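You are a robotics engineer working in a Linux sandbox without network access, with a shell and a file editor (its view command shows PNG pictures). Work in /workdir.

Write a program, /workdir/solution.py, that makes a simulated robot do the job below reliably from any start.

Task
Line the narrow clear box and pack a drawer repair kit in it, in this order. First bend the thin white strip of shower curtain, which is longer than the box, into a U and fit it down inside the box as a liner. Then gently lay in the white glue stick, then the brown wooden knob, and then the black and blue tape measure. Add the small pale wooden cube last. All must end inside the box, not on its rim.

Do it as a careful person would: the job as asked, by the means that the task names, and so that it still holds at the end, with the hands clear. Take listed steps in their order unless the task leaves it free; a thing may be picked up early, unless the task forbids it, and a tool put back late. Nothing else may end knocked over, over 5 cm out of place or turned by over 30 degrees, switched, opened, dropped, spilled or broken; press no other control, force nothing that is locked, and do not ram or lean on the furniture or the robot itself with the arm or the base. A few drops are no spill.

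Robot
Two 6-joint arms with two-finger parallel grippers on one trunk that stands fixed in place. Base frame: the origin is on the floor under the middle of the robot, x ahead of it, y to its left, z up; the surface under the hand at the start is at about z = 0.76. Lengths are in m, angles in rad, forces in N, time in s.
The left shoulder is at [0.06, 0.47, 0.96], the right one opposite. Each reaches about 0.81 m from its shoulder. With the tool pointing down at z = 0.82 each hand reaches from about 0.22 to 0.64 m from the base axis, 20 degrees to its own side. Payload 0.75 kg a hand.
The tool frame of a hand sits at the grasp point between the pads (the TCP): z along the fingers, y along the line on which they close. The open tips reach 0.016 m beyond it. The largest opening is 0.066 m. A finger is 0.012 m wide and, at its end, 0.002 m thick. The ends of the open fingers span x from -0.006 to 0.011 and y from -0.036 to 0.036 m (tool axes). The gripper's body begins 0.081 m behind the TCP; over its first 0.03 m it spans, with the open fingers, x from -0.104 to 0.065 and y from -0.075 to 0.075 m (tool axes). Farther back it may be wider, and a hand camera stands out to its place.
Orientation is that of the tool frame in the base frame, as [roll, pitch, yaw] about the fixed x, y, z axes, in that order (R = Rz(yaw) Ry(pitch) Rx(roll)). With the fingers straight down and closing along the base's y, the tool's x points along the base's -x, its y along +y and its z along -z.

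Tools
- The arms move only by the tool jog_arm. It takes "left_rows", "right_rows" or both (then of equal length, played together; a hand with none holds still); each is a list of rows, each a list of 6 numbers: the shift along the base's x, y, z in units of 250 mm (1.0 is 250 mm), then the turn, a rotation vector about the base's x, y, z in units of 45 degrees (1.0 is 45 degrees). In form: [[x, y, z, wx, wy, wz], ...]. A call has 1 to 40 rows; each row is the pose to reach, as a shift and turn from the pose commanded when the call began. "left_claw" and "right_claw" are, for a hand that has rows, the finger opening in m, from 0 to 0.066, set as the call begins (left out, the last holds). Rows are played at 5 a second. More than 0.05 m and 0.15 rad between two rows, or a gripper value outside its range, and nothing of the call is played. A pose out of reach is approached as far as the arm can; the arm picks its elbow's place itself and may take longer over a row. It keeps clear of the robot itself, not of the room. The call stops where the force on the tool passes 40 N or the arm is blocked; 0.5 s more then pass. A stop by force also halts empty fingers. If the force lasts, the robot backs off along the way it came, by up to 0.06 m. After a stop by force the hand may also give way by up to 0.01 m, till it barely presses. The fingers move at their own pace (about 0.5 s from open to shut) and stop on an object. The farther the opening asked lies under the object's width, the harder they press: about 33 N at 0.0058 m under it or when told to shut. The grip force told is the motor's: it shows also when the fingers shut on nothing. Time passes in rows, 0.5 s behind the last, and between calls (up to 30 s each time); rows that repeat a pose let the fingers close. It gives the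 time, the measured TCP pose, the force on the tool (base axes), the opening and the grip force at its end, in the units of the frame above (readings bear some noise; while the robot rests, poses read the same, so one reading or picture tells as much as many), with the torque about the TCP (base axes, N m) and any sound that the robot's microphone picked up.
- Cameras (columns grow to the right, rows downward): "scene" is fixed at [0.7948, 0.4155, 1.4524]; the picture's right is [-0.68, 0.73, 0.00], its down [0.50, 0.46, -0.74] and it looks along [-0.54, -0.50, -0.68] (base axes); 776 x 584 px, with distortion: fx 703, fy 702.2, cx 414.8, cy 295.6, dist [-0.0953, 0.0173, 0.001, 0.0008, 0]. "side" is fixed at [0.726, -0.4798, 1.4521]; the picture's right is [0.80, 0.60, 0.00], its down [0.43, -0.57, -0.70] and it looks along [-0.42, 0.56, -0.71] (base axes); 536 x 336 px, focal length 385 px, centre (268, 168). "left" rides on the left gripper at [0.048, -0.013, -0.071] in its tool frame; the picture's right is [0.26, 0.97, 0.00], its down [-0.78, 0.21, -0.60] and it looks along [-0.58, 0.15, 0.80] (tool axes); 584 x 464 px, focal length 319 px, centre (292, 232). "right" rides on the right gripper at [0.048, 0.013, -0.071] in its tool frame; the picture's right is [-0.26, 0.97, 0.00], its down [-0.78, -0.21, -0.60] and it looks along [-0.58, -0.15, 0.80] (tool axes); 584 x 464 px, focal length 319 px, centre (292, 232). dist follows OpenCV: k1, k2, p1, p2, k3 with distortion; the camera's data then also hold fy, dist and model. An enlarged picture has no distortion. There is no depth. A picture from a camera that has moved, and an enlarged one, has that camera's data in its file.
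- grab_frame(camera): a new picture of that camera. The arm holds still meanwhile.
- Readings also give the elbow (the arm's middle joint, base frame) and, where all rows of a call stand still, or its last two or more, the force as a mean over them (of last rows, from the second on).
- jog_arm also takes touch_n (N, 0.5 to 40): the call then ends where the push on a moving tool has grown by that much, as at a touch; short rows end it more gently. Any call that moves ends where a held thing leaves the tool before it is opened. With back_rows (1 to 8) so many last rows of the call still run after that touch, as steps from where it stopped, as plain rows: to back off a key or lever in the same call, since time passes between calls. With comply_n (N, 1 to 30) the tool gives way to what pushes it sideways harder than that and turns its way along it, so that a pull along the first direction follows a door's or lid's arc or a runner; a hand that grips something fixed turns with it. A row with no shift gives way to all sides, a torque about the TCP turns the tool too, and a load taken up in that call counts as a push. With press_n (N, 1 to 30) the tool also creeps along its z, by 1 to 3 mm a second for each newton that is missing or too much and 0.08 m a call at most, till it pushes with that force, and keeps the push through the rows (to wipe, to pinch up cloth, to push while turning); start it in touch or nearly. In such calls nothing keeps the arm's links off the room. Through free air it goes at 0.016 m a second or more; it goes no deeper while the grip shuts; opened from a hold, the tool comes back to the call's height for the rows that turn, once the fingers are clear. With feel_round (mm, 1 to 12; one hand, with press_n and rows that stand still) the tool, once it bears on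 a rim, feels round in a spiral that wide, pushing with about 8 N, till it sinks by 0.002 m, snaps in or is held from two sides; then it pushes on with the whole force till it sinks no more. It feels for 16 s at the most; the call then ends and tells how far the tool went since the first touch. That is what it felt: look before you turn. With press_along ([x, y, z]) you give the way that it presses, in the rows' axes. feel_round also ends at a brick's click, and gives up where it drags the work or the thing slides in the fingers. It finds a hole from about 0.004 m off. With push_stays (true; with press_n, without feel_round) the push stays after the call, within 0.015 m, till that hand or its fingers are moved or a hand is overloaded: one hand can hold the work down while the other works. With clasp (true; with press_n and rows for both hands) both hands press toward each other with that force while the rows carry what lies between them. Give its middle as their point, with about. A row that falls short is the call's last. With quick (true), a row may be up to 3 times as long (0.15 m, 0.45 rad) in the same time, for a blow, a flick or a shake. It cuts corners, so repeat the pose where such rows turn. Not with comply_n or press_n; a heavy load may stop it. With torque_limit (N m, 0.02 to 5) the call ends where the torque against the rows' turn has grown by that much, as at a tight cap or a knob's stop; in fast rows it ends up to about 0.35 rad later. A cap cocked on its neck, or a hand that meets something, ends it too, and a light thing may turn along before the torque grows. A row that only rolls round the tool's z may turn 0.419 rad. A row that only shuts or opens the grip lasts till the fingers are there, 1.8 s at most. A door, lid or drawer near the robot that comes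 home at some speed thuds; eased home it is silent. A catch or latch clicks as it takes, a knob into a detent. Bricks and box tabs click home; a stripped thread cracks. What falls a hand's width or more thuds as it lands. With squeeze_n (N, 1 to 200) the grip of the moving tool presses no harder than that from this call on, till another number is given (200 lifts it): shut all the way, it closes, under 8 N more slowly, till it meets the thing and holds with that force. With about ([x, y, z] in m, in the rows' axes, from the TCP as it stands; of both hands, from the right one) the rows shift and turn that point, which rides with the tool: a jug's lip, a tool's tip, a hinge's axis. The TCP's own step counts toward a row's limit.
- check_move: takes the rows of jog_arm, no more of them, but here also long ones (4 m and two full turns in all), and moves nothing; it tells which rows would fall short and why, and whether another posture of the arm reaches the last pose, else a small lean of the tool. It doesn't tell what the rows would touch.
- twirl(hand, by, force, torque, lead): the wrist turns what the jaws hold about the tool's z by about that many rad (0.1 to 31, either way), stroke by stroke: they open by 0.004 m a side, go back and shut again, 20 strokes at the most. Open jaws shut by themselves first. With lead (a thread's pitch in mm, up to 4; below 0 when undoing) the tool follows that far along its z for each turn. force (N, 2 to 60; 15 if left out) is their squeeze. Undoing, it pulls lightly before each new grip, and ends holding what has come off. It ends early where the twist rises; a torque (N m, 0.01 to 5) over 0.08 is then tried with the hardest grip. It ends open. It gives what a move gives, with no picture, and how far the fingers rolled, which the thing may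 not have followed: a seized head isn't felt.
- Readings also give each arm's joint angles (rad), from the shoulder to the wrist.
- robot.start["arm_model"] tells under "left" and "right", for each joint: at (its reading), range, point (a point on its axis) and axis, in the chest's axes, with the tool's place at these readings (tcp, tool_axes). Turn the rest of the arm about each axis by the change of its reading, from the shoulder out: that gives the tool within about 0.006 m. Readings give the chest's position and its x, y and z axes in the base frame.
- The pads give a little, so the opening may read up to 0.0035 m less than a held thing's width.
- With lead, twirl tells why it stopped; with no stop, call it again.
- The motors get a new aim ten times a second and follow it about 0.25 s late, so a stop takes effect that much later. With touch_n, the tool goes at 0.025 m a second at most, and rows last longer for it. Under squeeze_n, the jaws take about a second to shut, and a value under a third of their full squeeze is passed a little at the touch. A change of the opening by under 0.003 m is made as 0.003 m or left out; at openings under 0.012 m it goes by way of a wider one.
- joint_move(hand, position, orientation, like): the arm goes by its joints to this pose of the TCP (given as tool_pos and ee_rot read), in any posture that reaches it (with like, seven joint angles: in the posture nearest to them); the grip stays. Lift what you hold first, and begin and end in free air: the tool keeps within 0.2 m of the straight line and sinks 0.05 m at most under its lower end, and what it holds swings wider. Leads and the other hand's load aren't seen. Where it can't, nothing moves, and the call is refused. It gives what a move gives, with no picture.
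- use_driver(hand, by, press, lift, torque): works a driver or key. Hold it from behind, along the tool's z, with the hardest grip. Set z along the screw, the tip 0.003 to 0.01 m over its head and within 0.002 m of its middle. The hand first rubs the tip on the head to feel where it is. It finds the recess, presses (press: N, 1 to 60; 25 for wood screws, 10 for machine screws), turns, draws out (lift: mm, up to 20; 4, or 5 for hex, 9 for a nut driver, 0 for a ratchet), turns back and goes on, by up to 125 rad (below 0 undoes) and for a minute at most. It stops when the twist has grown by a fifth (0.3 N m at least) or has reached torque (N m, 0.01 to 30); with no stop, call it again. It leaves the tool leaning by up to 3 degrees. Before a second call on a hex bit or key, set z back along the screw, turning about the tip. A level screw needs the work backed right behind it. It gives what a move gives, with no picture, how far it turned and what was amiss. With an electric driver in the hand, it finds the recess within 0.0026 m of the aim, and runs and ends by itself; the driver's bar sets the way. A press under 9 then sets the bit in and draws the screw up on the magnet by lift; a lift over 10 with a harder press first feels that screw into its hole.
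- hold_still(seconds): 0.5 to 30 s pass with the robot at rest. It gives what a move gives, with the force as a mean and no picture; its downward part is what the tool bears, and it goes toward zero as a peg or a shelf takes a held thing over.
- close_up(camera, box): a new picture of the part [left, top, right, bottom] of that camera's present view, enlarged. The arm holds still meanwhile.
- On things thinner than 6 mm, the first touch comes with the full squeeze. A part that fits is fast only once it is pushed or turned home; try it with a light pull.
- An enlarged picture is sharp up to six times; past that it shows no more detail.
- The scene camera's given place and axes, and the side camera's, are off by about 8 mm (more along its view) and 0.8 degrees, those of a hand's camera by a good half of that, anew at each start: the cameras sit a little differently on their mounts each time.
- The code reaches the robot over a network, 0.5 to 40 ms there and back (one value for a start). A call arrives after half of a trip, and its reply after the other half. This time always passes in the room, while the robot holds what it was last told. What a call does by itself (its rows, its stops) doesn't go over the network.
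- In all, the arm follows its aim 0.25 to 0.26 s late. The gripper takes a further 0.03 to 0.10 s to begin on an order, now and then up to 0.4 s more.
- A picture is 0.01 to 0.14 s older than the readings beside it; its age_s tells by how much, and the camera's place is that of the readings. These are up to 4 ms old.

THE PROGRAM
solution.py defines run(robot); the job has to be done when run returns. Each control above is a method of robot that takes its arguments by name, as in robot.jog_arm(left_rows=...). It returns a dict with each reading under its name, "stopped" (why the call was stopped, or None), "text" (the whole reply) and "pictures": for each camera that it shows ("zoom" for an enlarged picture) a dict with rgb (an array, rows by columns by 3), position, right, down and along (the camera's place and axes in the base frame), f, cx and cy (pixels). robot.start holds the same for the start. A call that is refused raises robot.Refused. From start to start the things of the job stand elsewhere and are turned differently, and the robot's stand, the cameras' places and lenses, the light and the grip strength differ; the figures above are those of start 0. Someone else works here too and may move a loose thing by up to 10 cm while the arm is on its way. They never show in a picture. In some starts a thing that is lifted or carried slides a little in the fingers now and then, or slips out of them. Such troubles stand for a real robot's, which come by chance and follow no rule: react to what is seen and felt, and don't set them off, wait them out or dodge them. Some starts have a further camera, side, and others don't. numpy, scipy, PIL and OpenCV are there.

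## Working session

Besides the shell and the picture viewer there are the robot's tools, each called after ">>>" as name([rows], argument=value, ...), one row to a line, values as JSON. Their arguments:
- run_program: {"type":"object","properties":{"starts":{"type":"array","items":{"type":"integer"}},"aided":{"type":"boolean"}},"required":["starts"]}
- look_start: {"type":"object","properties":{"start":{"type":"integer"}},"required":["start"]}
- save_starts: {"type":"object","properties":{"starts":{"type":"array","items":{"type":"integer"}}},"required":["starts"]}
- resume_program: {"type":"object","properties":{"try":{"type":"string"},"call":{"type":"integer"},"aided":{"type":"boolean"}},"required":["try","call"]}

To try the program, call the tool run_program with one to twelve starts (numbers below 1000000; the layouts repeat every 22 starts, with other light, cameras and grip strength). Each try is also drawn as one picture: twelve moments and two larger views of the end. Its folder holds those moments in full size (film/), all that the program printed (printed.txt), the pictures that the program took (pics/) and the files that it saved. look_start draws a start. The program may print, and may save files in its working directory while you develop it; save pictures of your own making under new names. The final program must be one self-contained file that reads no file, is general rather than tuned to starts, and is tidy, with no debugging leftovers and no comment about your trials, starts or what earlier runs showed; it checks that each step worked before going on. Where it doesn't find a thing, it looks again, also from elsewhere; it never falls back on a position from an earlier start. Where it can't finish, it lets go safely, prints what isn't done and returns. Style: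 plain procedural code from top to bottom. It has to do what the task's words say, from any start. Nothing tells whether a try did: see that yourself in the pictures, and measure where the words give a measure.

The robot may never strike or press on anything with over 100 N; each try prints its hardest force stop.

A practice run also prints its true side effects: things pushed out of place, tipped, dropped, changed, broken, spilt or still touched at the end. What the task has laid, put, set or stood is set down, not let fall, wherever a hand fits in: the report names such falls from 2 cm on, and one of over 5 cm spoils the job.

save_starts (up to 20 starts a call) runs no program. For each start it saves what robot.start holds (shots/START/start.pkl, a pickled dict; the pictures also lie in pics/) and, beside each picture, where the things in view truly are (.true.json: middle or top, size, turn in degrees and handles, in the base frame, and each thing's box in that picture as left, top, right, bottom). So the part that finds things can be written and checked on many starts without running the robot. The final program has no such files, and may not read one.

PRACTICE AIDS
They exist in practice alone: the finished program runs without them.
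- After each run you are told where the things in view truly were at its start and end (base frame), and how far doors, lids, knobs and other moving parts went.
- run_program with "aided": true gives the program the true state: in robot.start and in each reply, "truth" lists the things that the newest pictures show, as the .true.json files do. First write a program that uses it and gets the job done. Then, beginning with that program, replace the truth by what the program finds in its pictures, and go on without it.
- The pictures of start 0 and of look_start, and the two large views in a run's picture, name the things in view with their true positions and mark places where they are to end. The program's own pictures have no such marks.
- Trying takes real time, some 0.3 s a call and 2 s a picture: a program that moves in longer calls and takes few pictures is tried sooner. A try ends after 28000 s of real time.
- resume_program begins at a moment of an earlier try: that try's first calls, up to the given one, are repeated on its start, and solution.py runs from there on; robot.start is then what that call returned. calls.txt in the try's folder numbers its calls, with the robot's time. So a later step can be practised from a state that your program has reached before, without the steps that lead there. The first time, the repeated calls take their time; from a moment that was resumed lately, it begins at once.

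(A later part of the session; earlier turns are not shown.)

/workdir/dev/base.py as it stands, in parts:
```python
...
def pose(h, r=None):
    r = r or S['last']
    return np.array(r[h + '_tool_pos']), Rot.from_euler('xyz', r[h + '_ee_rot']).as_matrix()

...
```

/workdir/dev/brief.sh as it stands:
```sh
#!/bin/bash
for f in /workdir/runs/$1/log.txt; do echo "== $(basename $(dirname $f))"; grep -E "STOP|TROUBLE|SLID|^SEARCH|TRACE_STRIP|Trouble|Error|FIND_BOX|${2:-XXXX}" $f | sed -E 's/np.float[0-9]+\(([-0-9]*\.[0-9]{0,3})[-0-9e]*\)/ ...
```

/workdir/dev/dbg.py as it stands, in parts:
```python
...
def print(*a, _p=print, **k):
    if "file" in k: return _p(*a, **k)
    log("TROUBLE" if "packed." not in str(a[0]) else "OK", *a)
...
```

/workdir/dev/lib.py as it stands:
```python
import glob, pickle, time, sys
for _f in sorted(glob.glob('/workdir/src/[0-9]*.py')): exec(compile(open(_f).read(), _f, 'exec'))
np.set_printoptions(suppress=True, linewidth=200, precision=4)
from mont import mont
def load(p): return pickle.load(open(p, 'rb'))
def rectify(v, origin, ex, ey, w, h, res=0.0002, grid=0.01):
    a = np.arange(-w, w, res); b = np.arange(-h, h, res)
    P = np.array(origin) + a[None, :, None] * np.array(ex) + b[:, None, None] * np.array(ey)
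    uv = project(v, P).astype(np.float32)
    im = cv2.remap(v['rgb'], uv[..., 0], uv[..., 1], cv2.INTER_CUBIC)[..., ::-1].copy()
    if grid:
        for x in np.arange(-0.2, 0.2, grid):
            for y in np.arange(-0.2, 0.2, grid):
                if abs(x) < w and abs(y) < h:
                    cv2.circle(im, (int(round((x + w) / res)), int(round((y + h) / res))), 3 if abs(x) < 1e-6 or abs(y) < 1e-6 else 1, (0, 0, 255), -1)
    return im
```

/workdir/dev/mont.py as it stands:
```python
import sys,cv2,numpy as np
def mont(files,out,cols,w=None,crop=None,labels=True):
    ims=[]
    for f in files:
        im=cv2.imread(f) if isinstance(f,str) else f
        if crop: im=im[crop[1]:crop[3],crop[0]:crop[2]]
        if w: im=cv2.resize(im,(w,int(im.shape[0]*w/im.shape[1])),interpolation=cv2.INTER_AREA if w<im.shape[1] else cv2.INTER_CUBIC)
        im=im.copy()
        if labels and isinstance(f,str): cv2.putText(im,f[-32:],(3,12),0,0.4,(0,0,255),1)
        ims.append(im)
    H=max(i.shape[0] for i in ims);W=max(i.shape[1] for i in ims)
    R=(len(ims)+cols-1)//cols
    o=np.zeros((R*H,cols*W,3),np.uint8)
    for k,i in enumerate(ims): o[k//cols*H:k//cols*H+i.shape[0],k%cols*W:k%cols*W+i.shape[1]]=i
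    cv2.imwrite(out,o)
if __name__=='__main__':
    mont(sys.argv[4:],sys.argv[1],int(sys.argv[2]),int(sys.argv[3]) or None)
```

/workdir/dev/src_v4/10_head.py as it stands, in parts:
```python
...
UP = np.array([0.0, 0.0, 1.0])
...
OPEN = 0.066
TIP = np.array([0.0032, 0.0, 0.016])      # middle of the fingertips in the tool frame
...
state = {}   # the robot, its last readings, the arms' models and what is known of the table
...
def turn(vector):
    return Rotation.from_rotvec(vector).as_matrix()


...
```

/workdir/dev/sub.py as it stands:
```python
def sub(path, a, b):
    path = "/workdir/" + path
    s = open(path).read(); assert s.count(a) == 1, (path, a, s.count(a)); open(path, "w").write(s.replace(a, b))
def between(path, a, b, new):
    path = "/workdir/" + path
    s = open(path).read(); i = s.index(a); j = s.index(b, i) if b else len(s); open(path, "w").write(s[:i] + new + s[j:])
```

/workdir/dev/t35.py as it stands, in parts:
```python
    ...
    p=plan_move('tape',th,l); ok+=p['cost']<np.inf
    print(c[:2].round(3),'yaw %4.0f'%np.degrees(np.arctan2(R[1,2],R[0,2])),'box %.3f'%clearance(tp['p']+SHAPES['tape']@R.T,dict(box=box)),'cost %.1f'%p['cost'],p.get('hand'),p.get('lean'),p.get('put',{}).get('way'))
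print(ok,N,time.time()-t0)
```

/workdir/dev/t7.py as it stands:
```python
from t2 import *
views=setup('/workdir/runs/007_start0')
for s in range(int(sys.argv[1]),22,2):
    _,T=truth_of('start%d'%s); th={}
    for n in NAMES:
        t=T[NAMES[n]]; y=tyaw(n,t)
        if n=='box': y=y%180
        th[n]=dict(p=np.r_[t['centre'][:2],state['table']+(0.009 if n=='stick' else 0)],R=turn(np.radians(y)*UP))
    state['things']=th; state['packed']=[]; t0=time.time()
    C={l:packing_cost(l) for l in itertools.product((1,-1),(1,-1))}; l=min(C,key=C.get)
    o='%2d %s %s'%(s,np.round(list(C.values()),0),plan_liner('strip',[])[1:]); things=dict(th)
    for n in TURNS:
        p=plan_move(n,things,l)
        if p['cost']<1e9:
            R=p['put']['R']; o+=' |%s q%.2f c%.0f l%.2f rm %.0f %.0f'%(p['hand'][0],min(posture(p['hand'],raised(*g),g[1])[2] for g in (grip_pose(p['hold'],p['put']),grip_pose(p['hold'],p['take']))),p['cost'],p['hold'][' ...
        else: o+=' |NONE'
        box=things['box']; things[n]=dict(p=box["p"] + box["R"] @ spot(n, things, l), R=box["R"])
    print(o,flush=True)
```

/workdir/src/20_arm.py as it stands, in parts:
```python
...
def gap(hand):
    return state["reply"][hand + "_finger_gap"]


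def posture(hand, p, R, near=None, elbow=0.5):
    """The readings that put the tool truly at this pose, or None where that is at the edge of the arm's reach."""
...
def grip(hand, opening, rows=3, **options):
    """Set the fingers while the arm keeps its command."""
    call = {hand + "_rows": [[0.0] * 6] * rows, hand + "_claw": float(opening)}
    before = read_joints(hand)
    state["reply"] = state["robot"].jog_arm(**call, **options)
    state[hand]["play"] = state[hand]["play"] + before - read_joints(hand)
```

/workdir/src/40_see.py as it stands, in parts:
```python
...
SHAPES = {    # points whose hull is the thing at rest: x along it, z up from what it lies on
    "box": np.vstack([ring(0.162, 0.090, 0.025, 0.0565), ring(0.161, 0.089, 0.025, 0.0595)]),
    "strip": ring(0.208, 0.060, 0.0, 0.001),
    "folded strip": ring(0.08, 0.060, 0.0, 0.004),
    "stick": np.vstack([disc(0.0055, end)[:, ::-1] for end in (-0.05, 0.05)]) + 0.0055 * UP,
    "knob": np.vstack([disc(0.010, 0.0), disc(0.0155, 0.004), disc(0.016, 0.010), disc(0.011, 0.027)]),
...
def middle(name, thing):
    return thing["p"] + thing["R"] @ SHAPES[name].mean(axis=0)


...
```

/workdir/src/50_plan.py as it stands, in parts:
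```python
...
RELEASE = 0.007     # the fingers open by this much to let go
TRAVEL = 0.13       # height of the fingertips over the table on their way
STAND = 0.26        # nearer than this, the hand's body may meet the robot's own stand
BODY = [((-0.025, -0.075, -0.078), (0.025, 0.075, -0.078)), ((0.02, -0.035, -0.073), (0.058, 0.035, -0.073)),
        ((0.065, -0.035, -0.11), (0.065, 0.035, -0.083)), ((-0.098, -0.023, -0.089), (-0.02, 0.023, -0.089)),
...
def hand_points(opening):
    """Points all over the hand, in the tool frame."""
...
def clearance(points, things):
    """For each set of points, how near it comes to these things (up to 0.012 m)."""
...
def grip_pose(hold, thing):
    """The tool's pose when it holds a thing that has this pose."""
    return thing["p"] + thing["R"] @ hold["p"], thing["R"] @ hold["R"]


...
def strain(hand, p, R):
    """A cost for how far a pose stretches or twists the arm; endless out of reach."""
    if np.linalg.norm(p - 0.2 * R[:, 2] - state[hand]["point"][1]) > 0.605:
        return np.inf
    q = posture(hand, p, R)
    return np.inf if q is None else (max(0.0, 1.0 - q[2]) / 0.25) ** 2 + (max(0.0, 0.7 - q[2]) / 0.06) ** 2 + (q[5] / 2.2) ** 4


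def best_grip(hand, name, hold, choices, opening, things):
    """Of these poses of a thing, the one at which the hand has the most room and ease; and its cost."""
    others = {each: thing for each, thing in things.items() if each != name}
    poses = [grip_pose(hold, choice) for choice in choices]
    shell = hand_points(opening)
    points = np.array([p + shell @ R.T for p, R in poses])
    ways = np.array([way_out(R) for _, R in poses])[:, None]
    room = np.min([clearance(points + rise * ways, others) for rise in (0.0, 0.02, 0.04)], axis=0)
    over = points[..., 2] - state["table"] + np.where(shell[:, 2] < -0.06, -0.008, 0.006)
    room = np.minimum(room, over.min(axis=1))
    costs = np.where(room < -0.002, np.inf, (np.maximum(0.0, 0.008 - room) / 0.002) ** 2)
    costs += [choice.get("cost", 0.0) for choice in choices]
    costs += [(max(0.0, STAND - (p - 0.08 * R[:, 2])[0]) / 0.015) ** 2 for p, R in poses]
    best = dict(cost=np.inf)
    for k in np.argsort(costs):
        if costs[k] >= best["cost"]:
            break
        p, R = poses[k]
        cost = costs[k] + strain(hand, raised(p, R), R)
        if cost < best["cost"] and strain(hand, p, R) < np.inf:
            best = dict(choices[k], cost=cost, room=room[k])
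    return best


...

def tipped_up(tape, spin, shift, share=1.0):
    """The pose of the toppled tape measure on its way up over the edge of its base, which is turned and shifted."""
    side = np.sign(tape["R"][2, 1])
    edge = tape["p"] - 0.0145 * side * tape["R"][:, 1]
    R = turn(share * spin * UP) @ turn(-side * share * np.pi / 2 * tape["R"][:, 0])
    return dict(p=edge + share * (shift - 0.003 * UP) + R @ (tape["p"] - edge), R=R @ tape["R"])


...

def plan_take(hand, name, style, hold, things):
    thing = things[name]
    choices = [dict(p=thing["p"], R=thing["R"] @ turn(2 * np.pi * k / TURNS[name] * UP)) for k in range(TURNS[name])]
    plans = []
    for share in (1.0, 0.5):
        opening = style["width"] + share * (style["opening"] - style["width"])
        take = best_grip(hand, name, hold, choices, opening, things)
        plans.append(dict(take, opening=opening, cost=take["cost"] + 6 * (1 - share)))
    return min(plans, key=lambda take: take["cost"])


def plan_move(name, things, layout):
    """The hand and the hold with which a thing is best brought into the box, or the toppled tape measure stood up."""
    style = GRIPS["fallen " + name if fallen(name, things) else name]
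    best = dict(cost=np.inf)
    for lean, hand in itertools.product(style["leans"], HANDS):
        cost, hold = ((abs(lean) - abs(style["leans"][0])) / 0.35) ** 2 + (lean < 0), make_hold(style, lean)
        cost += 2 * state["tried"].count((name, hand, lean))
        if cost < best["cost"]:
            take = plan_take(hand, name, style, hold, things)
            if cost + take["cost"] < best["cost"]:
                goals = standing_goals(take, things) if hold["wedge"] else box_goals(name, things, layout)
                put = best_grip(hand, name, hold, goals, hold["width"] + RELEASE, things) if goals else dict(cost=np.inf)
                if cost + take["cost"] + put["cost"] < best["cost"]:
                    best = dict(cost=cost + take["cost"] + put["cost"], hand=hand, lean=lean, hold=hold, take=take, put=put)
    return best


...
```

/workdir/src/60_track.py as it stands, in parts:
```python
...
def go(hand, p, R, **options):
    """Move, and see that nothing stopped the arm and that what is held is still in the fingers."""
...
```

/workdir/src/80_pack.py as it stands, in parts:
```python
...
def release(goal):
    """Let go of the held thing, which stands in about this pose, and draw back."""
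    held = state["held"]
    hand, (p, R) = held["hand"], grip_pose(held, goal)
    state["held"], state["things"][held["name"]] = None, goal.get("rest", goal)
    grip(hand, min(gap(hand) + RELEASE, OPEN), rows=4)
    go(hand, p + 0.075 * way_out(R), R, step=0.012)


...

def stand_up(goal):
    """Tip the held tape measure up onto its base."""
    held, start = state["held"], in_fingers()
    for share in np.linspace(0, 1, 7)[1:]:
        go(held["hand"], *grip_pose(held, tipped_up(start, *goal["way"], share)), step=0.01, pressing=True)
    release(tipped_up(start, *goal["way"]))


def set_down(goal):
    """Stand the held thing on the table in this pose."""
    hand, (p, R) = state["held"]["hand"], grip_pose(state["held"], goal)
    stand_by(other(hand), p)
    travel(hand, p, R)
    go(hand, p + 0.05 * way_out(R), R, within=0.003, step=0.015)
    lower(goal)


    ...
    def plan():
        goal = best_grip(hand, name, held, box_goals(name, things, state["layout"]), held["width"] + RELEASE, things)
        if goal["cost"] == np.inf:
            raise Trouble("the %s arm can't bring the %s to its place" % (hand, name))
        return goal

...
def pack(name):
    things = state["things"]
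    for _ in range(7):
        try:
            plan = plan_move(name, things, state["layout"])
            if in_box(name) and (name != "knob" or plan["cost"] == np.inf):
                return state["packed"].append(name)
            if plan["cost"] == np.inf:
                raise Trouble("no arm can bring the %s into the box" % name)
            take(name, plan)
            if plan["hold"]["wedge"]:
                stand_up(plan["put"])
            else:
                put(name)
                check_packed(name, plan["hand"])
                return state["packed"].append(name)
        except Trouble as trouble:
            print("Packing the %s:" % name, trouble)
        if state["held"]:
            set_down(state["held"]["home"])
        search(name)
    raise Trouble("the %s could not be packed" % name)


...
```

```bash
cd /workdir; dev/brief.sh '051*' '^OK|^TAKE|^STAND' | cut -c1-1500; grep -A200 "OK FALLEN" runs/051_start145/log.txt | cut -c1-170 | head -40
```

```text
== 051_start142
TAKE ('knob', 'left', 'lean 0.30', 'cost 4.4 room 0.0094 0.0078', (-1, -1)) #73;TAKE ('tape', 'left', 'lean 0.15', 'cost 11.2 room 0.0120 0.0019', (-1, -1)) #109;SEARCH tape #129;SEARCH -> tape;OK FALLEN True;TAKE ('tape', 'left', 'lean 0.80', 'cost 0.9 room 0.0089 0.0120', (-1, -1)) #143;STAND_UP  #152;SEARCH tape #160;SEARCH -> tape;TAKE ('tape', 'left', 'lean 0.15', 'cost 10.9 room 0.0120 0.0019', (-1, -1)) #173;OK packed;
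== 051_start143
TAKE ('knob', 'left', 'lean 0.15', 'cost 2.8 room 0.0120 0.0069', (-1, -1)) #73;TROUBLE Packing the knob: the knob is not where it was;SEARCH knob #82;SEARCH -> knob;TAKE ('knob', 'left', 'lean 0.30', 'cost 3.1 room 0.0120 0.0078', (-1, -1)) #93;TAKE ('tape', 'left', 'lean 0.00', 'cost 9.3 room 0.0120 0.0022', (-1, -1)) #138;SEARCH tape #156;SEARCH -> tape;OK FALLEN True;TAKE ('tape', 'left', 'lean 0.80', 'cost 1.0 room 0.0112 0.0120', (-1, -1)) #172;STAND_UP  #181;SEARCH tape #189;SEARCH -> tape;TAKE ('tape', 'left', 'lean 0.00', 'cost 9.4 room 0.0120 0.0022', (-1, -1)) #204;OK packed;
== 051_start144
TAKE ('knob', 'left', 'lean 0.30', 'cost 3.4 room 0.0120 0.0078', (-1, -1)) #73;TAKE ('tape', 'left', 'lean 0.15', 'cost 10.2 room 0.0120 0.0019', (-1, -1)) #118;SEARCH tape #136;SEARCH -> tape;OK FALLEN True;TAKE ('tape', 'left', 'lean 0.80', 'cost 2.4 room 0.0120 0.0120', (-1, -1)) #151;STAND_UP  #164;SEARCH tape #172;SEARCH -> tape;TAKE ('tape', 'left', 'lean 0.95', 'cost 2.6 room 0.0120 0.0120', (-1, -1)) #186;STAND_UP  #198;TROUBLE Packing the tape: a place is out of the left arm's reach;SEARCH tape #205;SEARCH -> tape;TAKE ('tape', 'left', 'lean 0.80', 'cost 2.3 room 0.0112 0.0120', (-1, -1)) #221;STAND_UP  #235;SEARCH tape #243;SEARCH -> tape;TAKE ('tape', 'left', 'lean 0.15', 'cost 10.0 room 0.0120 0.0019', (-1, -1)) #257;OK packed;
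== 051_start145
TAKE ('knob', 'left', 'lean 0.15', 'cost 2.4 room 0.0110 0.0069', (-1, -1)) #73;TAKE ('tape', 'left', 'lean 0.00', 'cost 9.2 room 0.0120 0.0022', (-1, -1)) #116;SEARCH tape #132;SEARCH -> tape;OK FALLEN True;TAKE ('tape', 'left', 'lean 0.95', 'cost 2.8 room 0.0120 0.0120', (-1, -1)) #146;STAND_UP  #159;SEARCH tape #167;SEARCH -> tape;TAKE ('tape', 'left', 'lean 0.80', 'cost 1.7 room 0.0112 0.0120', (-1, -1)) #182;TROUBLE Packing the tape: the left arm was stopped: out of reach;SEARCH tape #190;SEARCH -> tape;TAKE ('tape', 'left', 'lean 0.80', 'cost 2.0 room 0.0120 0.0120', (-1, -1)) #205;STAND_UP  #217;STOP call 220 stopped in row 1 (left hand): the held thing left the tool;
== 051_start146
TAKE ('knob', 'left', 'lean 0.30', 'cost 1.0 room 0.0091 0.0078', (-1, 1)) #73;TAKE ('tape', 'left', 'lean 0.00', 'cost 8.5 room 0.0120 0.0022', (-1, 1)) #114;SEARCH tape #131;SEARCH -> tape;OK FALLEN True;TAKE ('tape', 'left', 'lean 0.80', 'cost 0.8 room 0.0112 0.0120', (-1, 1)) #145;STAND_UP  #158;SEARCH tape #166;SEARCH -> tape;TAKE ('tape', 'left', 'lean 0.00', 'cost 8.5 room 0.0120 0.0022', (-1, 1)) #181;OK packed;
== 051_start147
TAKE ('knob', 'left', 'lean 0.30', 'cost 4.4 room 0.0120 0.0078', (-1, -1)) #73;TAKE ('tape', 'left', 'lean 0.30', 'cost 14.4 room 0.0120 0.0007', (-1, -1)) #118;SEARCH tape #135;SEARCH -> tape;OK FALLEN True;TAKE ('tape', 'left', 'lean 0.80', 'cost 1.9 room 0.0112 0.0120', (-1, -1)) #150;STAND_UP  #162;SEARCH tape #170;SEARCH -> tape;TAKE ('tape', 'left', 'lean 0.30', 'cost 14.4 room 0.0120 0.0007', (-1, -1)) #186;OK packed;
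== 051_start148
TAKE ('knob', 'left', 'lean 0.30', 'cost 0.9 room 0.0120 0.0078', (-1, 1)) #73;TROUBLE Packing the knob: the knob is not where it was;SEARCH knob #82;SEARCH -> knob;TAKE ('knob', 'left', 'lean 0.15', 'cost 1.0 room 0.0120 0.0072', (-1, 1)) #96;TAKE ('tape', 'left', 'lean 0.00', 'cost 8.7 room 0.0120 0.0022', (-1, 1)) #139;SEARCH tape #155;SEARCH -> tape;OK FALLEN True;TAKE ('tape', 'left', 'lean 0.65', 'cost 1.2 room 0.0120 0.0120', (-1, 1)) #171;STAND_UP  #183;SEARCH tape #191;SEARCH -> tape;TAKE ('tape', 'left', 'lean 0.00', 'cost 8.7 room 0.0120 0.0022', (-1, 1)) #205;OK packed;
== 051_start149
TAKE ('knob', 'left', 'lean 0.30', 'cost 1.2 room 0.0120 0.0078', (-1, 1)) #73;TAKE ('tape', 'left', 'lean 0.15', 'cost 9.5 room 0.0120 0.0019', (-1, 1)) #114;SEARCH tape #134;SEARCH -> tape;OK FALLEN True;TAKE ('tape', 'left', 'lean 0.80', 'cost 1.2 room 0.0112 0.0120', (-1, 1)) #150;STAND_UP  #160;TROUBLE Packing the tape: the left arm was stopped: out of reach;SEARCH tape #181;SEARCH -> tape;TAKE ('tape', 'left', 'lean 0.95', 'cost 1.0 room 0.0120 0.0120', (-1, 1)) #195;STAND_UP  #205;TROUBLE Packing the tape: the left arm was stopped: out of reach;SEARCH tape #230;OK not the tape is not to be seen;
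OK FALLEN True
PACK tape #146
TAKE ('tape', 'left', 'lean 0.95', 'cost 2.8 room 0.0120 0.0120', (-1, -1)) #146
  move r [ 0.363 -0.271  0.254] err [-0.4  0.1 -5.4] 1.6 F [-10.  -8.  -5.] gap 0.066 #147 
  move l [0.362 0.194 0.13 ] err [ 1.3  2.2 -4.8] 0.9 F [ 2. -2.  6.] gap 0.0657 #148 
  move l [0.362 0.194 0.051] err [-0.4  1.2 -0.9] 0.3 F [-6.  8.  6.] gap 0.0657 #150 
  look 11 l  box [0.4, 0.0, 0.79] y-90.0 t0 tape [0.382, 0.188, 0.776] y74.0 t90
  fit tape [11] [0.4058 0.1816 0.7774] y73.9 moved [-1.1  0.6  0. ] clear 0.64 seen 0.93
  fit tape [11] [0.4058 0.1815 0.7774] y73.6 moved [-1.2  0.5  0. ] clear 0.64 seen 0.93
  move l [0.349 0.198 0.051] err [-0.6  0.7 -1.2] 0.5 F [-6.  8.  3.] gap 0.0657 #155 
  move l [0.349 0.198 0.02 ] err [ 1.1  0.1 -0.7] 0.5 F [-4.  8.  7.] gap 0.0657 #157 
  move l [0.366 0.193 0.014] err [-1.6 -0.5 -0.1] 0.3 F [-8.  7.  6.] gap 0.066 #158 
  grip l 0.0000 gap 0.0651 #159
STAND_UP  #159
  move l [0.363 0.187 0.025] err [ 0.3  0.2 -0.5] 0.4 F [-8.  8. -1.] gap 0.0651 #160 
  move l [0.363 0.183 0.035] err [ 0.6 -0.6 -3.3] 0.3 F [-10.   8.   1.] gap 0.0651 #161 
  move l [0.365 0.18  0.043] err [ 0.4  0.3 -3.7] 0.7 F [-11.   9.  -0.] gap 0.0651 #162 
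  move l [0.37  0.178 0.048] err [ 0.9 -0.5 -3.6] 0.8 F [-14.   8.   2.] gap 0.0651 #163 
  move l [0.376 0.178 0.049] err [ 1.1 -1.9 -2.2] 0.9 F [-17.  10.   5.] gap 0.0648 #164 
  move l [0.381 0.179 0.048] err [ 1.8 -4.5  2.9] 1.1 F [-17.   8.  11.] gap 0.0648 #165 
  grip l 0.0660 gap 0.066 #166
  move l [0.381 0.179 0.123] err [ 2.5 -2.8 -6.1] 1.8 F [-0.  0. -6.] gap 0.066 #167 
SEARCH tape #167
  move r [ 0.293 -0.361  0.286] err [ 0.  -1.2  4.7] 1.3 F [13.  6.  4.] gap 0.066 #168 
  move l [0.384 0.176 0.13 ] err [ 0.7  0.4 -1.7] 0.2 F [ 0. -1. -8.] gap 0.066 #169 
  move l [0.475 0.229 0.184] err [ 1.4 -1.3  0.5] 1.5 F [ 19. -10.   2.] gap 0.066 #171 
  look 12 l  box [0.4, 0.0, 0.79] y-90.0 t0 tape [0.383, 0.173, 0.776] y103.0 t90
  move l [0.422 0.275 0.184] err [-0.5 -0.5  4.8] 0.7 F [15. -9.  1.] gap 0.066 #174 
  look 13 l  box [0.4, 0.0, 0.79] y-90.0 t0 tape [0.383, 0.173, 0.776] y103.0 t90
  move l [0.352 0.277 0.184] err [0.2 0.1 1.1] 1.2 F [13. -7.  1.] gap 0.066 #177 
  look 14 l  box [0.4, 0.0, 0.79] y-90.0 t0 tape [0.383, 0.173, 0.776] y103.0 t90
  move l [0.298 0.233 0.184] err [1.5 0.6 1.5] 1.0 F [ 11. -10.   1.] gap 0.066 #180 
  look 15 l  box [0.4, 0.0, 0.79] y-90.0 t0 tape [0.383, 0.173, 0.776] y103.0 t90
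find tape 4 (array([0.4085, 0.1826, 0.7774]), np.float64(-77.0), np.float64(0.72), np.float64(4.0))
SEARCH -> tape
TAKE ('tape', 'left', 'lean 0.80', 'cost 1.7 room 0.0112 0.0120', (-1, -1)) #182
  move r [ 0.363 -0.271  0.254] err [ 0.3  0.7 -4.3] 1.2 F [-12.  -8.  -4.] gap 0.066 #183 
  move l [0.363 0.172 0.13 ] err [-0.7  1.5 -7.5] 2.5 F [  6. -11.  -3.] gap 0.066 #184 
  move l [0.363 0.172 0.051] err [ 0.2 -0.5 -0.9] 0.2 F [-4. 11.  5.] gap 0.066 #186 
  look 16 l  box [0.4, 0.0, 0.79] y-90.0 t0 tape [0.383, 0.173, 0.776] y103.0 t90
```

```bash
cd /workdir; grep -A300 "OK FALLEN" runs/051_start149/log.txt | cut -c1-170 | grep -v "^  fit" | head -120
```

```text
OK FALLEN True
PACK tape #150
TAKE ('tape', 'left', 'lean 0.80', 'cost 1.2 room 0.0112 0.0120', (-1, 1)) #150
  move r [ 0.367 -0.276  0.254] err [ 0.8  0.2 -5.1] 1.4 F [-11.  -7.  -5.] gap 0.0659 #151 
  move l [0.371 0.281 0.13 ] err [-1.2  1.  -5.7] 0.5 F [-17.   8.   1.] gap 0.0655 #152 
  move l [0.371 0.281 0.051] err [ 0.4 -0.   1.2] 0.5 F [ 5. -3.  4.] gap 0.0655 #153 
  look 11 l  box [0.4, 0.0, 0.79] y-90.0 t0 tape [0.359, 0.284, 0.776] y84.0 t90
  move l [0.384 0.279 0.051] err [ 1.1  0.1 -0.8] 0.2 F [-21.   8.   4.] gap 0.0655 #157 
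  move l [0.384 0.279 0.02 ] err [-0.1  0.7  0.7] 0.3 F [-15.   6.   6.] gap 0.0655 #158 
  move l [0.366 0.281 0.014] err [ 1.4 -0.4 -0.6] 0.2 F [21. -9. -8.] gap 0.0659 #159 
  grip l 0.0000 gap 0.0647 #160
STAND_UP  #160
  move l [0.362 0.278 0.025] err [-0.8  0.3 -1.3] 0.2 F [18. -9. -8.] gap 0.0647 #161 
  move l [0.354 0.277 0.034] err [-0.5  0.4 -0.6] 0.2 F [ 15.  -8. -10.] gap 0.0647 #162 
  move l [0.344 0.278 0.042] err [-0.2  0.1  1.2] 0.5 F [ 13.  -8. -10.] gap 0.0647 #163 
  move l [0.333 0.28  0.046] err [ 0.  -0.4  2.6] 0.6 F [ 12.  -8. -10.] gap 0.0647 #164 
  move l [0.322 0.285 0.048] err [-0.1 -0.1  3.7] 0.6 F [ 10. -12.  -6.] gap 0.0647 #165 
  move l [0.311 0.291 0.046] err [  2.4 -10.5   4.8] 16.6 F [ 4. -1.  6.] gap 0.0647 #166 out of reach
TROUBLE Packing the tape: the left arm was stopped: out of reach
SET_DOWN  #166
  move l [0.31  0.283 0.075] err [-13.    3.  -10.4] 3.1 F [  4.   2. -13.] gap 0.0647 #167 
  move l [0.31  0.283 0.13 ] err [ 0.6 -0.5 -1.8] 0.2 F [  2.   1. -15.] gap 0.0647 #168 
  move l [0.372 0.28  0.13 ] err [ 0.3 -1.7 -3.4] 0.5 F [-19.   8.  -3.] gap 0.0647 #169 
  move l [0.372 0.28  0.064] err [0.  0.  1.9] 0.4 F [ 4. -2.  2.] gap 0.0647 #170 
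LOWER room 1.0000 #170
  move l [0.372 0.28  0.054] err [-0.8 -0.4 -0.7] 0.2 F [ 3. -2.  2.] gap 0.0647 #171 
  move l [0.372 0.28  0.054] err [-1.1  0.3 -0.5] 0.3 F [-8.  3. -0.] gap 0.0647 #172 
  move l [0.372 0.28  0.041] err [ 0.4  0.2 -0.5] 0.3 F [-14.   6.   4.] gap 0.0647 #173 
  move l [0.372 0.28  0.041] err [ 0.5  0.4 -0.7] 0.3 F [-7.  3.  2.] gap 0.0647 #174 
  move l [0.372 0.28  0.03 ] err [-0.5 -0.6  0.6] 0.2 F [-9.  5.  3.] gap 0.0647 #175 
  move l [0.372 0.28  0.03 ] err [-0.9 -0.5  0.2] 0.1 F [-12.   5.   2.] gap 0.0647 #176 
  move l [0.372 0.28  0.021] err [-0.3  0.7  0.5] 0.2 F [-14.   6.   4.] gap 0.0647 #177 
  move l [0.372 0.28  0.021] err [-0.9  0.2 -0.8] 0.1 F [-8.  5.  2.] gap 0.0647 #178 
  move l [0.372 0.28  0.014] err [-0.5  0.1  1.9] 0.4 F [-15.   7.   6.] gap 0.0647 #179 
  grip l 0.0660 gap 0.0659 #180
  move l [0.372 0.28  0.089] err [ 1.  -0.8 -0.8] 0.6 F [-2.  1. -9.] gap 0.0659 #181 
SEARCH tape #181
  move r [ 0.293 -0.361  0.285] err [ 0.  -1.   4.9] 1.2 F [14.  6.  5.] gap 0.0659 #182 
  move l [0.374 0.279 0.13 ] err [ 0.2  0.3 -2.2] 0.3 F [-2.  1. -9.] gap 0.0659 #183 
  move l [0.416 0.334 0.184] err [ 2.7 -1.   4.1] 3.1 F [17. -8.  2.] gap 0.0659 #184 
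  look 12 l  box [0.4, 0.0, 0.79] y-90.0 t0 tape [0.361, 0.285, 0.776] y83.0 t90
  move l [0.363 0.381 0.184] err [-0.2 -0.6  3.4] 0.6 F [16. -6.  3.] gap 0.0659 #187 
  look 13 l  box [0.4, 0.0, 0.79] y-90.0 t0 tape [0.361, 0.285, 0.776] y83.0 t90
  move l [0.293 0.382 0.184] err [ 0.7 -0.8  1.5] 0.7 F [15. -5. -0.] gap 0.0659 #190 
  look 14 l  box [0.4, 0.0, 0.79] y-90.0 t0 tape [0.361, 0.285, 0.776] y83.0 t90
  move l [0.238 0.338 0.184] err [-1.8  1.9  0.9] 0.8 F [12. -7.  1.] gap 0.0659 #193 
  look 15 l  box [0.4, 0.0, 0.79] y-90.0 t0 tape [0.361, 0.285, 0.776] y83.0 t90
find tape 4 (array([0.3263, 0.287 , 0.7778]), np.float64(82.8), np.float64(0.61), np.float64(4.0))
SEARCH -> tape
TAKE ('tape', 'left', 'lean 0.95', 'cost 1.0 room 0.0120 0.0120', (-1, 1)) #195
  move r [ 0.367 -0.276  0.254] err [-0.1 -0.2 -5. ] 0.9 F [-10.  -7.  -3.] gap 0.0659 #196 
  move l [0.373 0.281 0.13 ] err [-1.9  0.8 -6.2] 0.8 F [-16.   7.  -0.] gap 0.0659 #197 
  move l [0.373 0.281 0.051] err [0.3 0.1 1.3] 0.5 F [ 4. -1.  5.] gap 0.0659 #198 
  look 16 l  box [0.4, 0.0, 0.79] y-90.0 t0 tape [0.361, 0.285, 0.776] y83.0 t90
  move l [0.386 0.279 0.051] err [0.4 0.1 0.1] 0.3 F [-18.   8.   3.] gap 0.0659 #202 
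  move l [0.386 0.279 0.02 ] err [ 0.1 -0.1  0.4] 0.4 F [ 4. -2.  5.] gap 0.0659 #203 
  move l [0.368 0.281 0.014] err [ 0.3 -0.5 -0.3] 0.1 F [18. -8. -6.] gap 0.0659 #204 
  grip l 0.0000 gap 0.0651 #205
STAND_UP  #205
  move l [0.363 0.278 0.025] err [-0.9  0.  -1.7] 0.6 F [ 16.  -8. -10.] gap 0.0651 #206 
  move l [0.356 0.277 0.035] err [-0.8  0.2 -0.3] 0.5 F [ 14.  -8. -10.] gap 0.0651 #207 
  move l [0.346 0.278 0.043] err [-0.1 -0.6  0.8] 0.4 F [ 13.  -7. -10.] gap 0.0651 #208 
  move l [0.335 0.28  0.047] err [ 0.7 -0.7  1.9] 0.6 F [13. -8. -8.] gap 0.0651 #209 
  move l [0.323 0.285 0.049] err [-0.2  0.4  2.7] 0.6 F [ 3. -1.  6.] gap 0.0651 #210 
  move l [0.312 0.291 0.048] err [-11.2   4.7  -2.1] 25.0 F [15.  1. 22.] gap 0.0659 #211 out of reach
TROUBLE Packing the tape: the left arm was stopped: out of reach
SET_DOWN  #211
  move l [0.296 0.299 0.075] err [-35.5   9.9 -28.2] 8.8 F [  9.  -4. -15.] gap 0.0659 #212 
  move l [0.296 0.299 0.13 ] err [-2.8  4.2 -3.5] 1.0 F [  4.  -2. -14.] gap 0.0659 #213 
  move l [0.374 0.281 0.13 ] err [ 0.2 -1.7 -5.2] 0.3 F [-19.   8.  -2.] gap 0.0659 #214 
  move l [0.374 0.281 0.064] err [-0.6  0.3  1.8] 0.4 F [ 3. -2.  3.] gap 0.0659 #215 
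LOWER room 1.0000 #215
  move l [0.374 0.281 0.054] err [-0.7  0.4 -0.4] 0.3 F [-6.  3.  3.] gap 0.0659 #216 
  move l [0.374 0.281 0.054] err [-0.6  0.3 -0.6] 0.2 F [-16.   7.   1.] gap 0.0659 #217 
  move l [0.374 0.281 0.041] err [-0.2 -0.2 -0.5] 0.1 F [ 4. -2.  3.] gap 0.0659 #218 
  move l [0.374 0.281 0.041] err [ 0.3 -0.3 -0.6] 0.3 F [  7.  -4. -11.] gap 0.0659 #222 
  move l [0.374 0.281 0.03 ] err [ 1.7 -1.1  4.8] 0.8 F [ 4. -1.  2.] gap 0.0659 #223 
  move l [0.374 0.281 0.03 ] err [ 1.2 -0.2  3.4] 0.6 F [-11.   4.   4.] gap 0.0659 #225 
  move l [0.374 0.281 0.021] err [-0.6  0.4 -0.5] 0.2 F [-12.   5.   5.] gap 0.0659 #226 
  move l [0.374 0.281 0.021] err [ 0.1  0.  -0.4] 0.1 F [-7.  4.  0.] gap 0.0659 #227 
  move l [0.374 0.281 0.014] err [-1.  -0.   0.3] 0.4 F [-0.  2.  8.] gap 0.0659 #228 
  grip l 0.0660 gap 0.0659 #229
  move l [0.374 0.281 0.089] err [-0.3  0.5 -6.4] 0.9 F [ -3.   0. -12.] gap 0.0659 #230 
SEARCH tape #230
  move r [ 0.293 -0.361  0.285] err [ 0.2 -1.5  6.1] 0.9 F [14.  5.  4.] gap 0.0659 #231 
  move l [0.375 0.281 0.13 ] err [ 0.3 -0.  -1.3] 0.4 F [ -2.   1. -13.] gap 0.0659 #232 
  move l [0.417 0.335 0.184] err [ 1.2 -2.4  3. ] 3.6 F [18. -8. -2.] gap 0.0659 #233 
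  look 17 l  box [0.4, 0.0, 0.79] y-90.0 t0 tape [0.43, 0.341, 0.94] y-61.0 t50
  move l [0.364 0.382 0.184] err [ 0.3 -0.7  3.6] 1.0 F [16. -5. -1.] gap 0.0659 #236 
  look 18 l  box [0.4, 0.0, 0.79] y-90.0 t0 tape [0.372, 0.394, 0.941] y-21.0 t54
  move l [0.294 0.383 0.184] err [ 0.2 -0.7  2.4] 0.9 F [13. -5. -1.] gap 0.0659 #239 
  look 19 l  box [0.4, 0.0, 0.79] y-90.0 t0 tape [0.295, 0.396, 0.94] y19.0 t54
  move l [0.24  0.339 0.184] err [0.3 1.  0.5] 1.1 F [12. -8. -3.] gap 0.0659 #242 
  look 20 l  box [0.4, 0.0, 0.79] y-90.0 t0 tape [0.234, 0.349, 0.938] y59.0 t54
find tape 4 None
find tape 4 None
  move l [0.293 0.361 0.285] err [ 0.6 -0.4 -2.3] 0.5 F [-11.   4. -10.] gap 0.0659 #245 
  move r [0.256 0.078 0.184] err [ -1.5  -3.1 -15.5] 1.6 F [ -7. -18.  -2.] gap 0.0659 #246 
  look 21 r  box [0.4, 0.0, 0.79] y-90.0 t0 tape [0.288, 0.367, 1.041] y73.0 t67
find tape 5 None
find tape 5 None
  move r [ 0.293 -0.361  0.285] err [ 3.3  4.7 13.1] 1.8 F [  1.   2. -10.] gap 0.0659 #249 
  move l [0.47  0.399 0.184] err [-3.9  0.  -8. ] 3.4 F [-16.   2.  -5.] gap 0.0659 #250 
  look 22 l  box [0.4, 0.0, 0.79] y-90.0 t0 tape [0.478, 0.406, 0.929] y-61.0 t49
  move l [0.417 0.445 0.184] err [ 1.5 -0.4  2.7] 1.0 F [18. -3. -2.] gap 0.0659 #253 
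  look 23 l  box [0.4, 0.0, 0.79] y-90.0 t0 tape [0.426, 0.457, 0.94] y-21.0 t53
  move l [0.347 0.447 0.184] err [ 0.3 -0.4  3.7] 1.3 F [16. -2. -0.] gap 0.0659 #256 
  look 24 l  box [0.4, 0.0, 0.79] y-90.0 t0 tape [0.347, 0.459, 0.941] y19.0 t53
  move l [0.292 0.403 0.184] err [0.1 0.7 1.5] 1.2 F [14. -3. -1.] gap 0.0659 #259 
  look 25 l  box [0.4, 0.0, 0.79] y-90.0 t0 tape [0.287, 0.412, 0.939] y59.0 t53
find tape 9 None
find tape 9 None
  move l [0.293 0.361 0.285] err [ 0.7  0.8 -3.8] 0.7 F [-11.   6. -11.] gap 0.0659 #262 
  move r [0.309 0.141 0.184] err [ -2.4  -2.7 -24.3] 2.4 F [-13. -28.  -6.] gap 0.0659 #263 
  look 26 r  box [0.4, 0.0, 0.79] y-90.0 t0 tape [0.288, 0.367, 1.04] y73.0 t66
find tape 10 None
find tape 10 None
  move r [ 0.293 -0.361  0.285] err [ 2.8  3.9 20.5] 1.5 F [ 0.  1. -9.] gap 0.0659 #266 
  move l [0.47  0.169 0.184] err [ -3.4   2.5 -12.8] 3.2 F [-18.  14.  -6.] gap 0.0659 #267 
  look 27 l  box [0.4, 0.0, 0.79] y-90.0 t0 tape [0.478, 0.179, 0.925] y-61.0 t49
```

```bash
cd /workdir/dev; cat > t34.py <<'E'
from lib import *
O=pickle.load(open('/workdir/runs/050_start135/reach.pkl','rb'))
O=[o for o in O if 'body' in o[5] or 'every' in o[5]]
y=np.array(['body' in o[5] for o in O])
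P=np.array([o[0] for o in O]); R=np.array([o[1] for o in O]); Q=np.array([o[4] for o in O])
shell=hand_points(0.044)
S=P[:,None]+np.einsum('nij,kj->nki',R,shell)
d=np.hypot(np.maximum(S[...,0]-0.17,0),np.maximum(S[...,2]-0.825,0)).min(1)
for k in np.argsort(-d):
    if y[k] and d[k]>0.008: print('%.3f'%d[k],(P[k]+R[k]@TIP).round(3),'yaw %4.0f lean %.2f'%(np.degrees(O[k][2]),O[k][3]),'x8 %.3f'%(P[k]-0.08*R[k][:,2])[0],'wrist',(P[k]-0.2*R[k][:,2]).round(2),Q[k].round(1),O[k][5][70:125])
x8=(P-0.08*R[:,:,2])[:,0]
for a in np.arange(0.2,0.29,0.01): m=(x8>a)&(x8<a+0.01); print('%.2f'%a,m.sum(),y[m].sum())
E
python3 t34.py; python3 - <<'E'
import pickle,numpy as np
st=pickle.load(open('/workdir/runs/051_start149/state.pkl','rb')); print(st['left']['range'])
E
```

```text
0.045 [ 0.246 -0.439  0.804] yaw   -9 lean -0.18 x8 0.227 wrist [ 0.21 -0.43  1.02] [ 0.2 -0.3  2.8 -0.2  0.4 -2.6] t's body; short by 0.03 m and 0.0 rad; no clear posture
0.042 [ 0.304 -0.446  0.803] yaw  -11 lean -0.35 x8 0.268 wrist [ 0.23 -0.43  1.  ] [ 0.2 -0.1  2.7 -0.6  0.2 -2.1] t's body; short by 0.009 m and 0.0 rad; no clear postur
0.040 [ 0.253 -0.432  0.817] yaw -172 lean 0.54 x8 0.206 wrist [ 0.15 -0.45  1.  ] [ 0.3 -0.4  3.  -1.1  0.1  1.2] t's body; short by 0.035 m and 0.0 rad; no clear postur
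0.039 [ 0.241 -0.43   0.781] yaw  -10 lean -0.00 x8 0.238 wrist [ 0.24 -0.43  1.  ] [ 0.2 -0.1  2.7 -0.   0.5 -2.7] t's body; short by 0.018 m and 0.0 rad; no clear postur
0.027 [ 0.286 -0.39   0.789] yaw   36 lean -0.36 x8 0.257 wrist [ 0.22 -0.44  0.99] [ 0.2 -0.1  2.8  1.   0.2  1.8] t's body; short by 0.02 m and 0.0 rad; no clear posture
0.025 [ 0.338 -0.189  0.774] yaw -176 lean 1.08 x8 0.254 wrist [ 0.15 -0.2   0.88] [ 1.3  0.6  2.3 -1.8  1.   2.9] t's body; short by 0.015 m and 0.0 rad; another posture
0.025 [ 0.244 -0.466  0.801] yaw -110 lean 0.47 x8 0.231 wrist [ 0.21 -0.55  1.  ] [-0.5 -0.1  2.7  0.8  0.7 -2.4] t's body; short by 0.024 m and 0.0 rad; no clear postur
0.022 [ 0.227 -0.489  0.808] yaw -125 lean 0.11 x8 0.222 wrist [ 0.21 -0.51  1.02] [-0.2 -0.3  2.8  0.2  0.6 -1.3] t's body; short by 0.007 m and 0.0 rad; no clear postur
0.021 [ 0.227 -0.516  0.794] yaw -111 lean -0.30 x8 0.238 wrist [ 0.25 -0.45  1.  ] [ 0.1 -0.   2.7 -0.4  0.7 -0.8] t's body; short by 0.004 m and 0.0 rad; no clear postur
0.017 [ 0.226 -0.512  0.798] yaw   62 lean 0.08 x8 0.228 wrist [ 0.23 -0.5   1.01] [-0.2 -0.2  2.7 -0.1  0.6  2. ] t's body; short by 0.011 m and 0.0 rad; no clear postur
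0.015 [ 0.241 -0.489  0.817] yaw -110 lean 0.79 x8 0.218 wrist [ 0.19 -0.63  0.97] [-0.9  0.1  2.6  0.8  1.  -2.8] t's body; short by 0.025 m and 0.0 rad; no clear postur
0.015 [ 0.244 -0.508  0.781] yaw -109 lean 0.42 x8 0.232 wrist [ 0.22 -0.59  0.98] [-0.6  0.1  2.7  0.7  0.7 -2.5] t's body; short by 0.022 m and 0.0 rad; no clear postur
0.010 [ 0.25  -0.467  0.766] yaw  -62 lean -0.31 x8 0.235 wrist [ 0.22 -0.41  0.97] [ 0.4  0.1  2.8 -0.9  0.4 -0.9] t's body; short by 0.032 m and 0.0 rad; no clear postur
0.009 [ 0.211 -0.395  0.794] yaw    9 lean -0.19 x8 0.190 wrist [ 0.17 -0.4   1.01] [ 0.6 -0.3  2.9 -0.2  0.4 -2.5] t's body; short by 0.065 m and 0.0 rad; no clear postur
0.20 25 19
0.21 33 23
0.22 38 13
0.23 41 8
0.24 31 0
0.25 36 2
0.26 47 1
0.27 48 0
0.28 43 0
[[-3.05433  3.05433]
 [-1.81514  1.22173]
 [ 0.03491  3.10669]
 [-3.05433  3.05433]
 [-1.8326   2.19911]
 [-3.05433  3.05433]]
```

```bash
cd /workdir; python3 - <<'E'
import sys; sys.path.insert(0,'dev')
from sub import *
between('src/50_plan.py','def tipped_up','def plan_take','''def tipped_up(tape, angle=np.pi / 2):
    """The pose of the toppled tape measure when it is tipped by this angle over the edge of its base."""
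    side = np.sign(tape["R"][2, 1])
    edge, R = tape["p"] - 0.0145 * side * tape["R"][:, 1], turn(-side * angle * tape["R"][:, 0])
    return dict(p=edge + R @ (tape["p"] - edge) - 0.003 * np.sin(angle) * UP, R=R @ tape["R"])


def standing_goals(tape, things):
    """The poses in which the toppled tape measure may be stood up, each with the one it is first drawn into."""
    others = {name: thing for name, thing in things.items() if name != "tape"}
    centre, choices = middle("tape", tape), []
    for spin, x, y in itertools.product(np.linspace(-1.6, 1.6, 9), (0.0, -0.04, 0.04), (0.0, 0.04, 0.08)):
        shift, R = np.array([x, y * np.sign(centre[1] - things["box"]["p"][1]), 0.0]), turn(spin * UP)
        flat = dict(p=centre + shift + R @ (tape["p"] - centre), R=R @ tape["R"])
        points = np.vstack([pose["p"] + SHAPES["tape"] @ pose["R"].T for pose in (flat, tipped_up(flat))])
        if clearance(points, others) > 0.003 and (x <= 0 or points[:, 0].max() < things["box"]["p"][0] + 0.06):
            choices.append(dict(tipped_up(flat), flat=flat, cost=(spin / 0.6) ** 2 + (np.hypot(x, y) / 0.04) ** 2))
    return choices


''')
sub('src/50_plan.py','''    costs += [(max(0.0, STAND - (p - 0.08 * R[:, 2])[0]) / 0.015) ** 2 for p, R in poses]
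''','')
sub('src/50_plan.py','''STAND = 0.26        # nearer than this, the hand's body may meet the robot's own stand
''','')
sub('src/50_plan.py','''def best_grip(''','''def cramp(hand, p, R):
    """A cost for how near a low pose comes to the robot's stand, folds the elbow or straightens the wrist."""
    q = posture(hand, p, R)
    if q is None:
        return np.inf
    return np.sum(np.maximum(0.0, [(0.255 - p[0] + 0.08 * R[0, 2]) / 0.012, (q[2] - 2.55) / 0.08, (0.5 - q[4]) / 0.15]) ** 2)


def best_grip(''')
sub('src/50_plan.py','''        if cost < best["cost"] and strain(hand, p, R) < np.inf:
            best = dict(choices[k], cost=cost, room=room[k])
''','''        if cost < best["cost"]:
            cost += cramp(hand, p, R)
        if cost < best["cost"]:
            best = dict(choices[k], cost=cost, room=room[k])
''')
between('src/80_pack.py','def stand_up','def set_down','''def stand_up(flat):
    """Draw the held tape measure into this pose on the table, and tip it up onto its base."""
    held = state["held"]
    for angle in np.linspace(0, np.pi / 2, 7):
        go(held["hand"], *grip_pose(held, tipped_up(flat, angle)), step=0.01, pressing=True)
    release(tipped_up(flat))


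''')
sub('src/80_pack.py','stand_up(plan["put"])','stand_up(plan["put"]["flat"])')
sub('src/80_pack.py','grip(hand, min(gap(hand) + RELEASE, OPEN), rows=4)','grip(hand, gap(hand) + RELEASE, rows=4)')
sub('src/20_arm.py','hand + "_claw": float(opening)}','hand + "_claw": min(float(opening), OPEN)}')
E
cd dev; sed -i "s/get('way')/get('cost')/" t35.py; export OMP_NUM_THREADS=1; python3 t35.py 0 > /tmp/a0 & python3 t35.py 1 > /tmp/a1; wait; sort -k8 /tmp/a0 | cut -c1-80| awk '{print}' | tail -41; tail -1 /tmp/a1; python3 t7.py 0 > /tmp/a0 & python3 t7.py 1 > /tmp/a1; wait; sort -n /tmp/a0 /tmp/a1
```

```text
36 40 9.814270257949829
[0.39  0.237] yaw   -9 box 0.012 cost 0.5 left 0.8 0.4786496282617546
[0.407 0.164] yaw   60 box 0.012 cost 0.8 left 0.8 0.7629793495256333
[0.416 0.377] yaw   52 box 0.012 cost 0.8 left 0.8 0.7965714045827461
[0.386 0.217] yaw   63 box 0.012 cost 0.9 left 0.8 0.9263242222804698
[0.452 0.306] yaw   94 box 0.012 cost 1.1 left 0.8 1.059192597124115
[0.381 0.264] yaw   72 box 0.012 cost 1.1 left 0.8 1.0790991724661665
[0.376 0.198] yaw   76 box 0.012 cost 1.1 left 0.8 1.0845540595201586
[0.474 0.217] yaw   32 box 0.012 cost 1.2 left 0.95 0.6537307131322366
[0.413 0.201] yaw   86 box 0.012 cost 1.3 left 0.8 1.2633836219734658
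[0.415 0.268] yaw -159 box 0.012 cost 1.5 left -0.8 0.016039773663296796
[0.415 0.257] yaw -157 box 0.012 cost 1.5 left -0.8 0.01789034448885441
[0.415 0.225] yaw -155 box 0.012 cost 1.6 left -0.8 0.09452209418682493
[0.372 0.245] yaw -158 box 0.012 cost 1.6 left -0.95 0.003070871759179793
[0.405 0.258] yaw -151 box 0.012 cost 1.6 left -0.95 0.0048050683628162085
[0.415 0.228] yaw  110 box 0.012 cost 1.7 left 0.8 1.58306712724539
[0.436 0.173] yaw   48 box 0.012 cost 1.7 left 0.8 1.6601227936352299
[0.323 0.308] yaw -139 box 0.012 cost 1.8 left -0.95 0.001531122680408031
[0.34  0.245] yaw   99 box 0.012 cost 1.8 left 0.8 1.7376419236304932
[0.36 0.32] yaw  145 box 0.012 cost 12.6 left 1.25 4.362196415526358
[0.315 0.276] yaw -177 box 0.012 cost 2.0 left -0.95 0.00021643326761071726
[0.428 0.372] yaw  -88 box 0.012 cost 2.1 left 0.95 1.58847328035273
[0.471 0.228] yaw   18 box 0.012 cost 2.1 left 1.1 0.9756034842616688
[0.37  0.214] yaw  -45 box 0.012 cost 2.2 left 0.95 2.0393214919251967
[0.424 0.173] yaw   99 box 0.012 cost 2.4 left 0.8 2.352219356731065
[0.451 0.229] yaw  118 box 0.012 cost 2.7 left 0.8 2.5650534804775162
[0.358 0.168] yaw  134 box 0.012 cost 24.0 left -0.95 3.778866288988381
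[0.43  0.225] yaw  -52 box 0.012 cost 3.2 left 1.1 2.307666384870038
[0.423 0.176] yaw -114 box 0.012 cost 3.3 left 1.25 1.5312423328423541
[0.449 0.117] yaw  101 box 0.012 cost 3.5 left 0.8 3.3629563713224124
[0.402 0.247] yaw -106 box 0.012 cost 3.6 left 1.25 1.9123469109446691
[0.388 0.121] yaw  156 box 0.012 cost 4.0 left -0.8 2.7914313629603043
[0.456 0.273] yaw  -67 box 0.012 cost 4.0 left 1.25 2.311077222984323
[0.351 0.22 ] yaw   41 box 0.012 cost 0.9 left 0.8 0.8543592906013532
[0.406 0.28 ] yaw -162 box 0.012 cost 1.5 left -0.8 0.0016032500404234784
[0.356 0.22 ] yaw  167 box 0.012 cost 1.8 left -0.8 0.44623596492404144
[0.367 0.23 ] yaw  112 box 0.012 cost 1.9 left 0.8 1.8206606336366162
[0.358 0.118] yaw  -56 box 0.007 cost inf None None None
[0.41  0.119] yaw -157 box 0.003 cost inf None None None
[0.41  0.135] yaw -139 box 0.010 cost inf None None None
[0.428 0.207] yaw  -59 box 0.012 cost inf None None None
35 40 9.045690774917603Traceback (most recent call last):
  File "/workdir/dev/t7.py", line 10, in <module>
    C={l:packing_cost(l) for l in itertools.product((1,-1),(1,-1))}; l=min(C,key=C.get)
         ~~~~~~~~~~~~^^^
  File "/workdir/src/50_plan.py", line 205, in packing_cost
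    total += min(plan_move(name, things, layout)["cost"], 100.0)
                 ~~~~~~~~~^^^^^^^^^^^^^^^^^^^^^^
  File "/workdir/src/50_plan.py", line 189, in plan_move
    cost += 2 * state["tried"].count((name, hand, lean))
                ~~~~~^^^^^^^^^
KeyError: 'tried'
Traceback (most recent call last):
  File "/workdir/dev/t7.py", line 10, in <module>
    C={l:packing_cost(l) for l in itertools.product((1,-1),(1,-1))}; l=min(C,key=C.get)
         ~~~~~~~~~~~~^^^
  File "/workdir/src/50_plan.py", line 205, in packing_cost
    total += min(plan_move(name, things, layout)["cost"], 100.0)
                 ~~~~~~~~~^^^^^^^^^^^^^^^^^^^^^^
  File "/workdir/src/50_plan.py", line 189, in plan_move
    cost += 2 * state["tried"].count((name, hand, lean))
                ~~~~~^^^^^^^^^
KeyError: 'tried'
```

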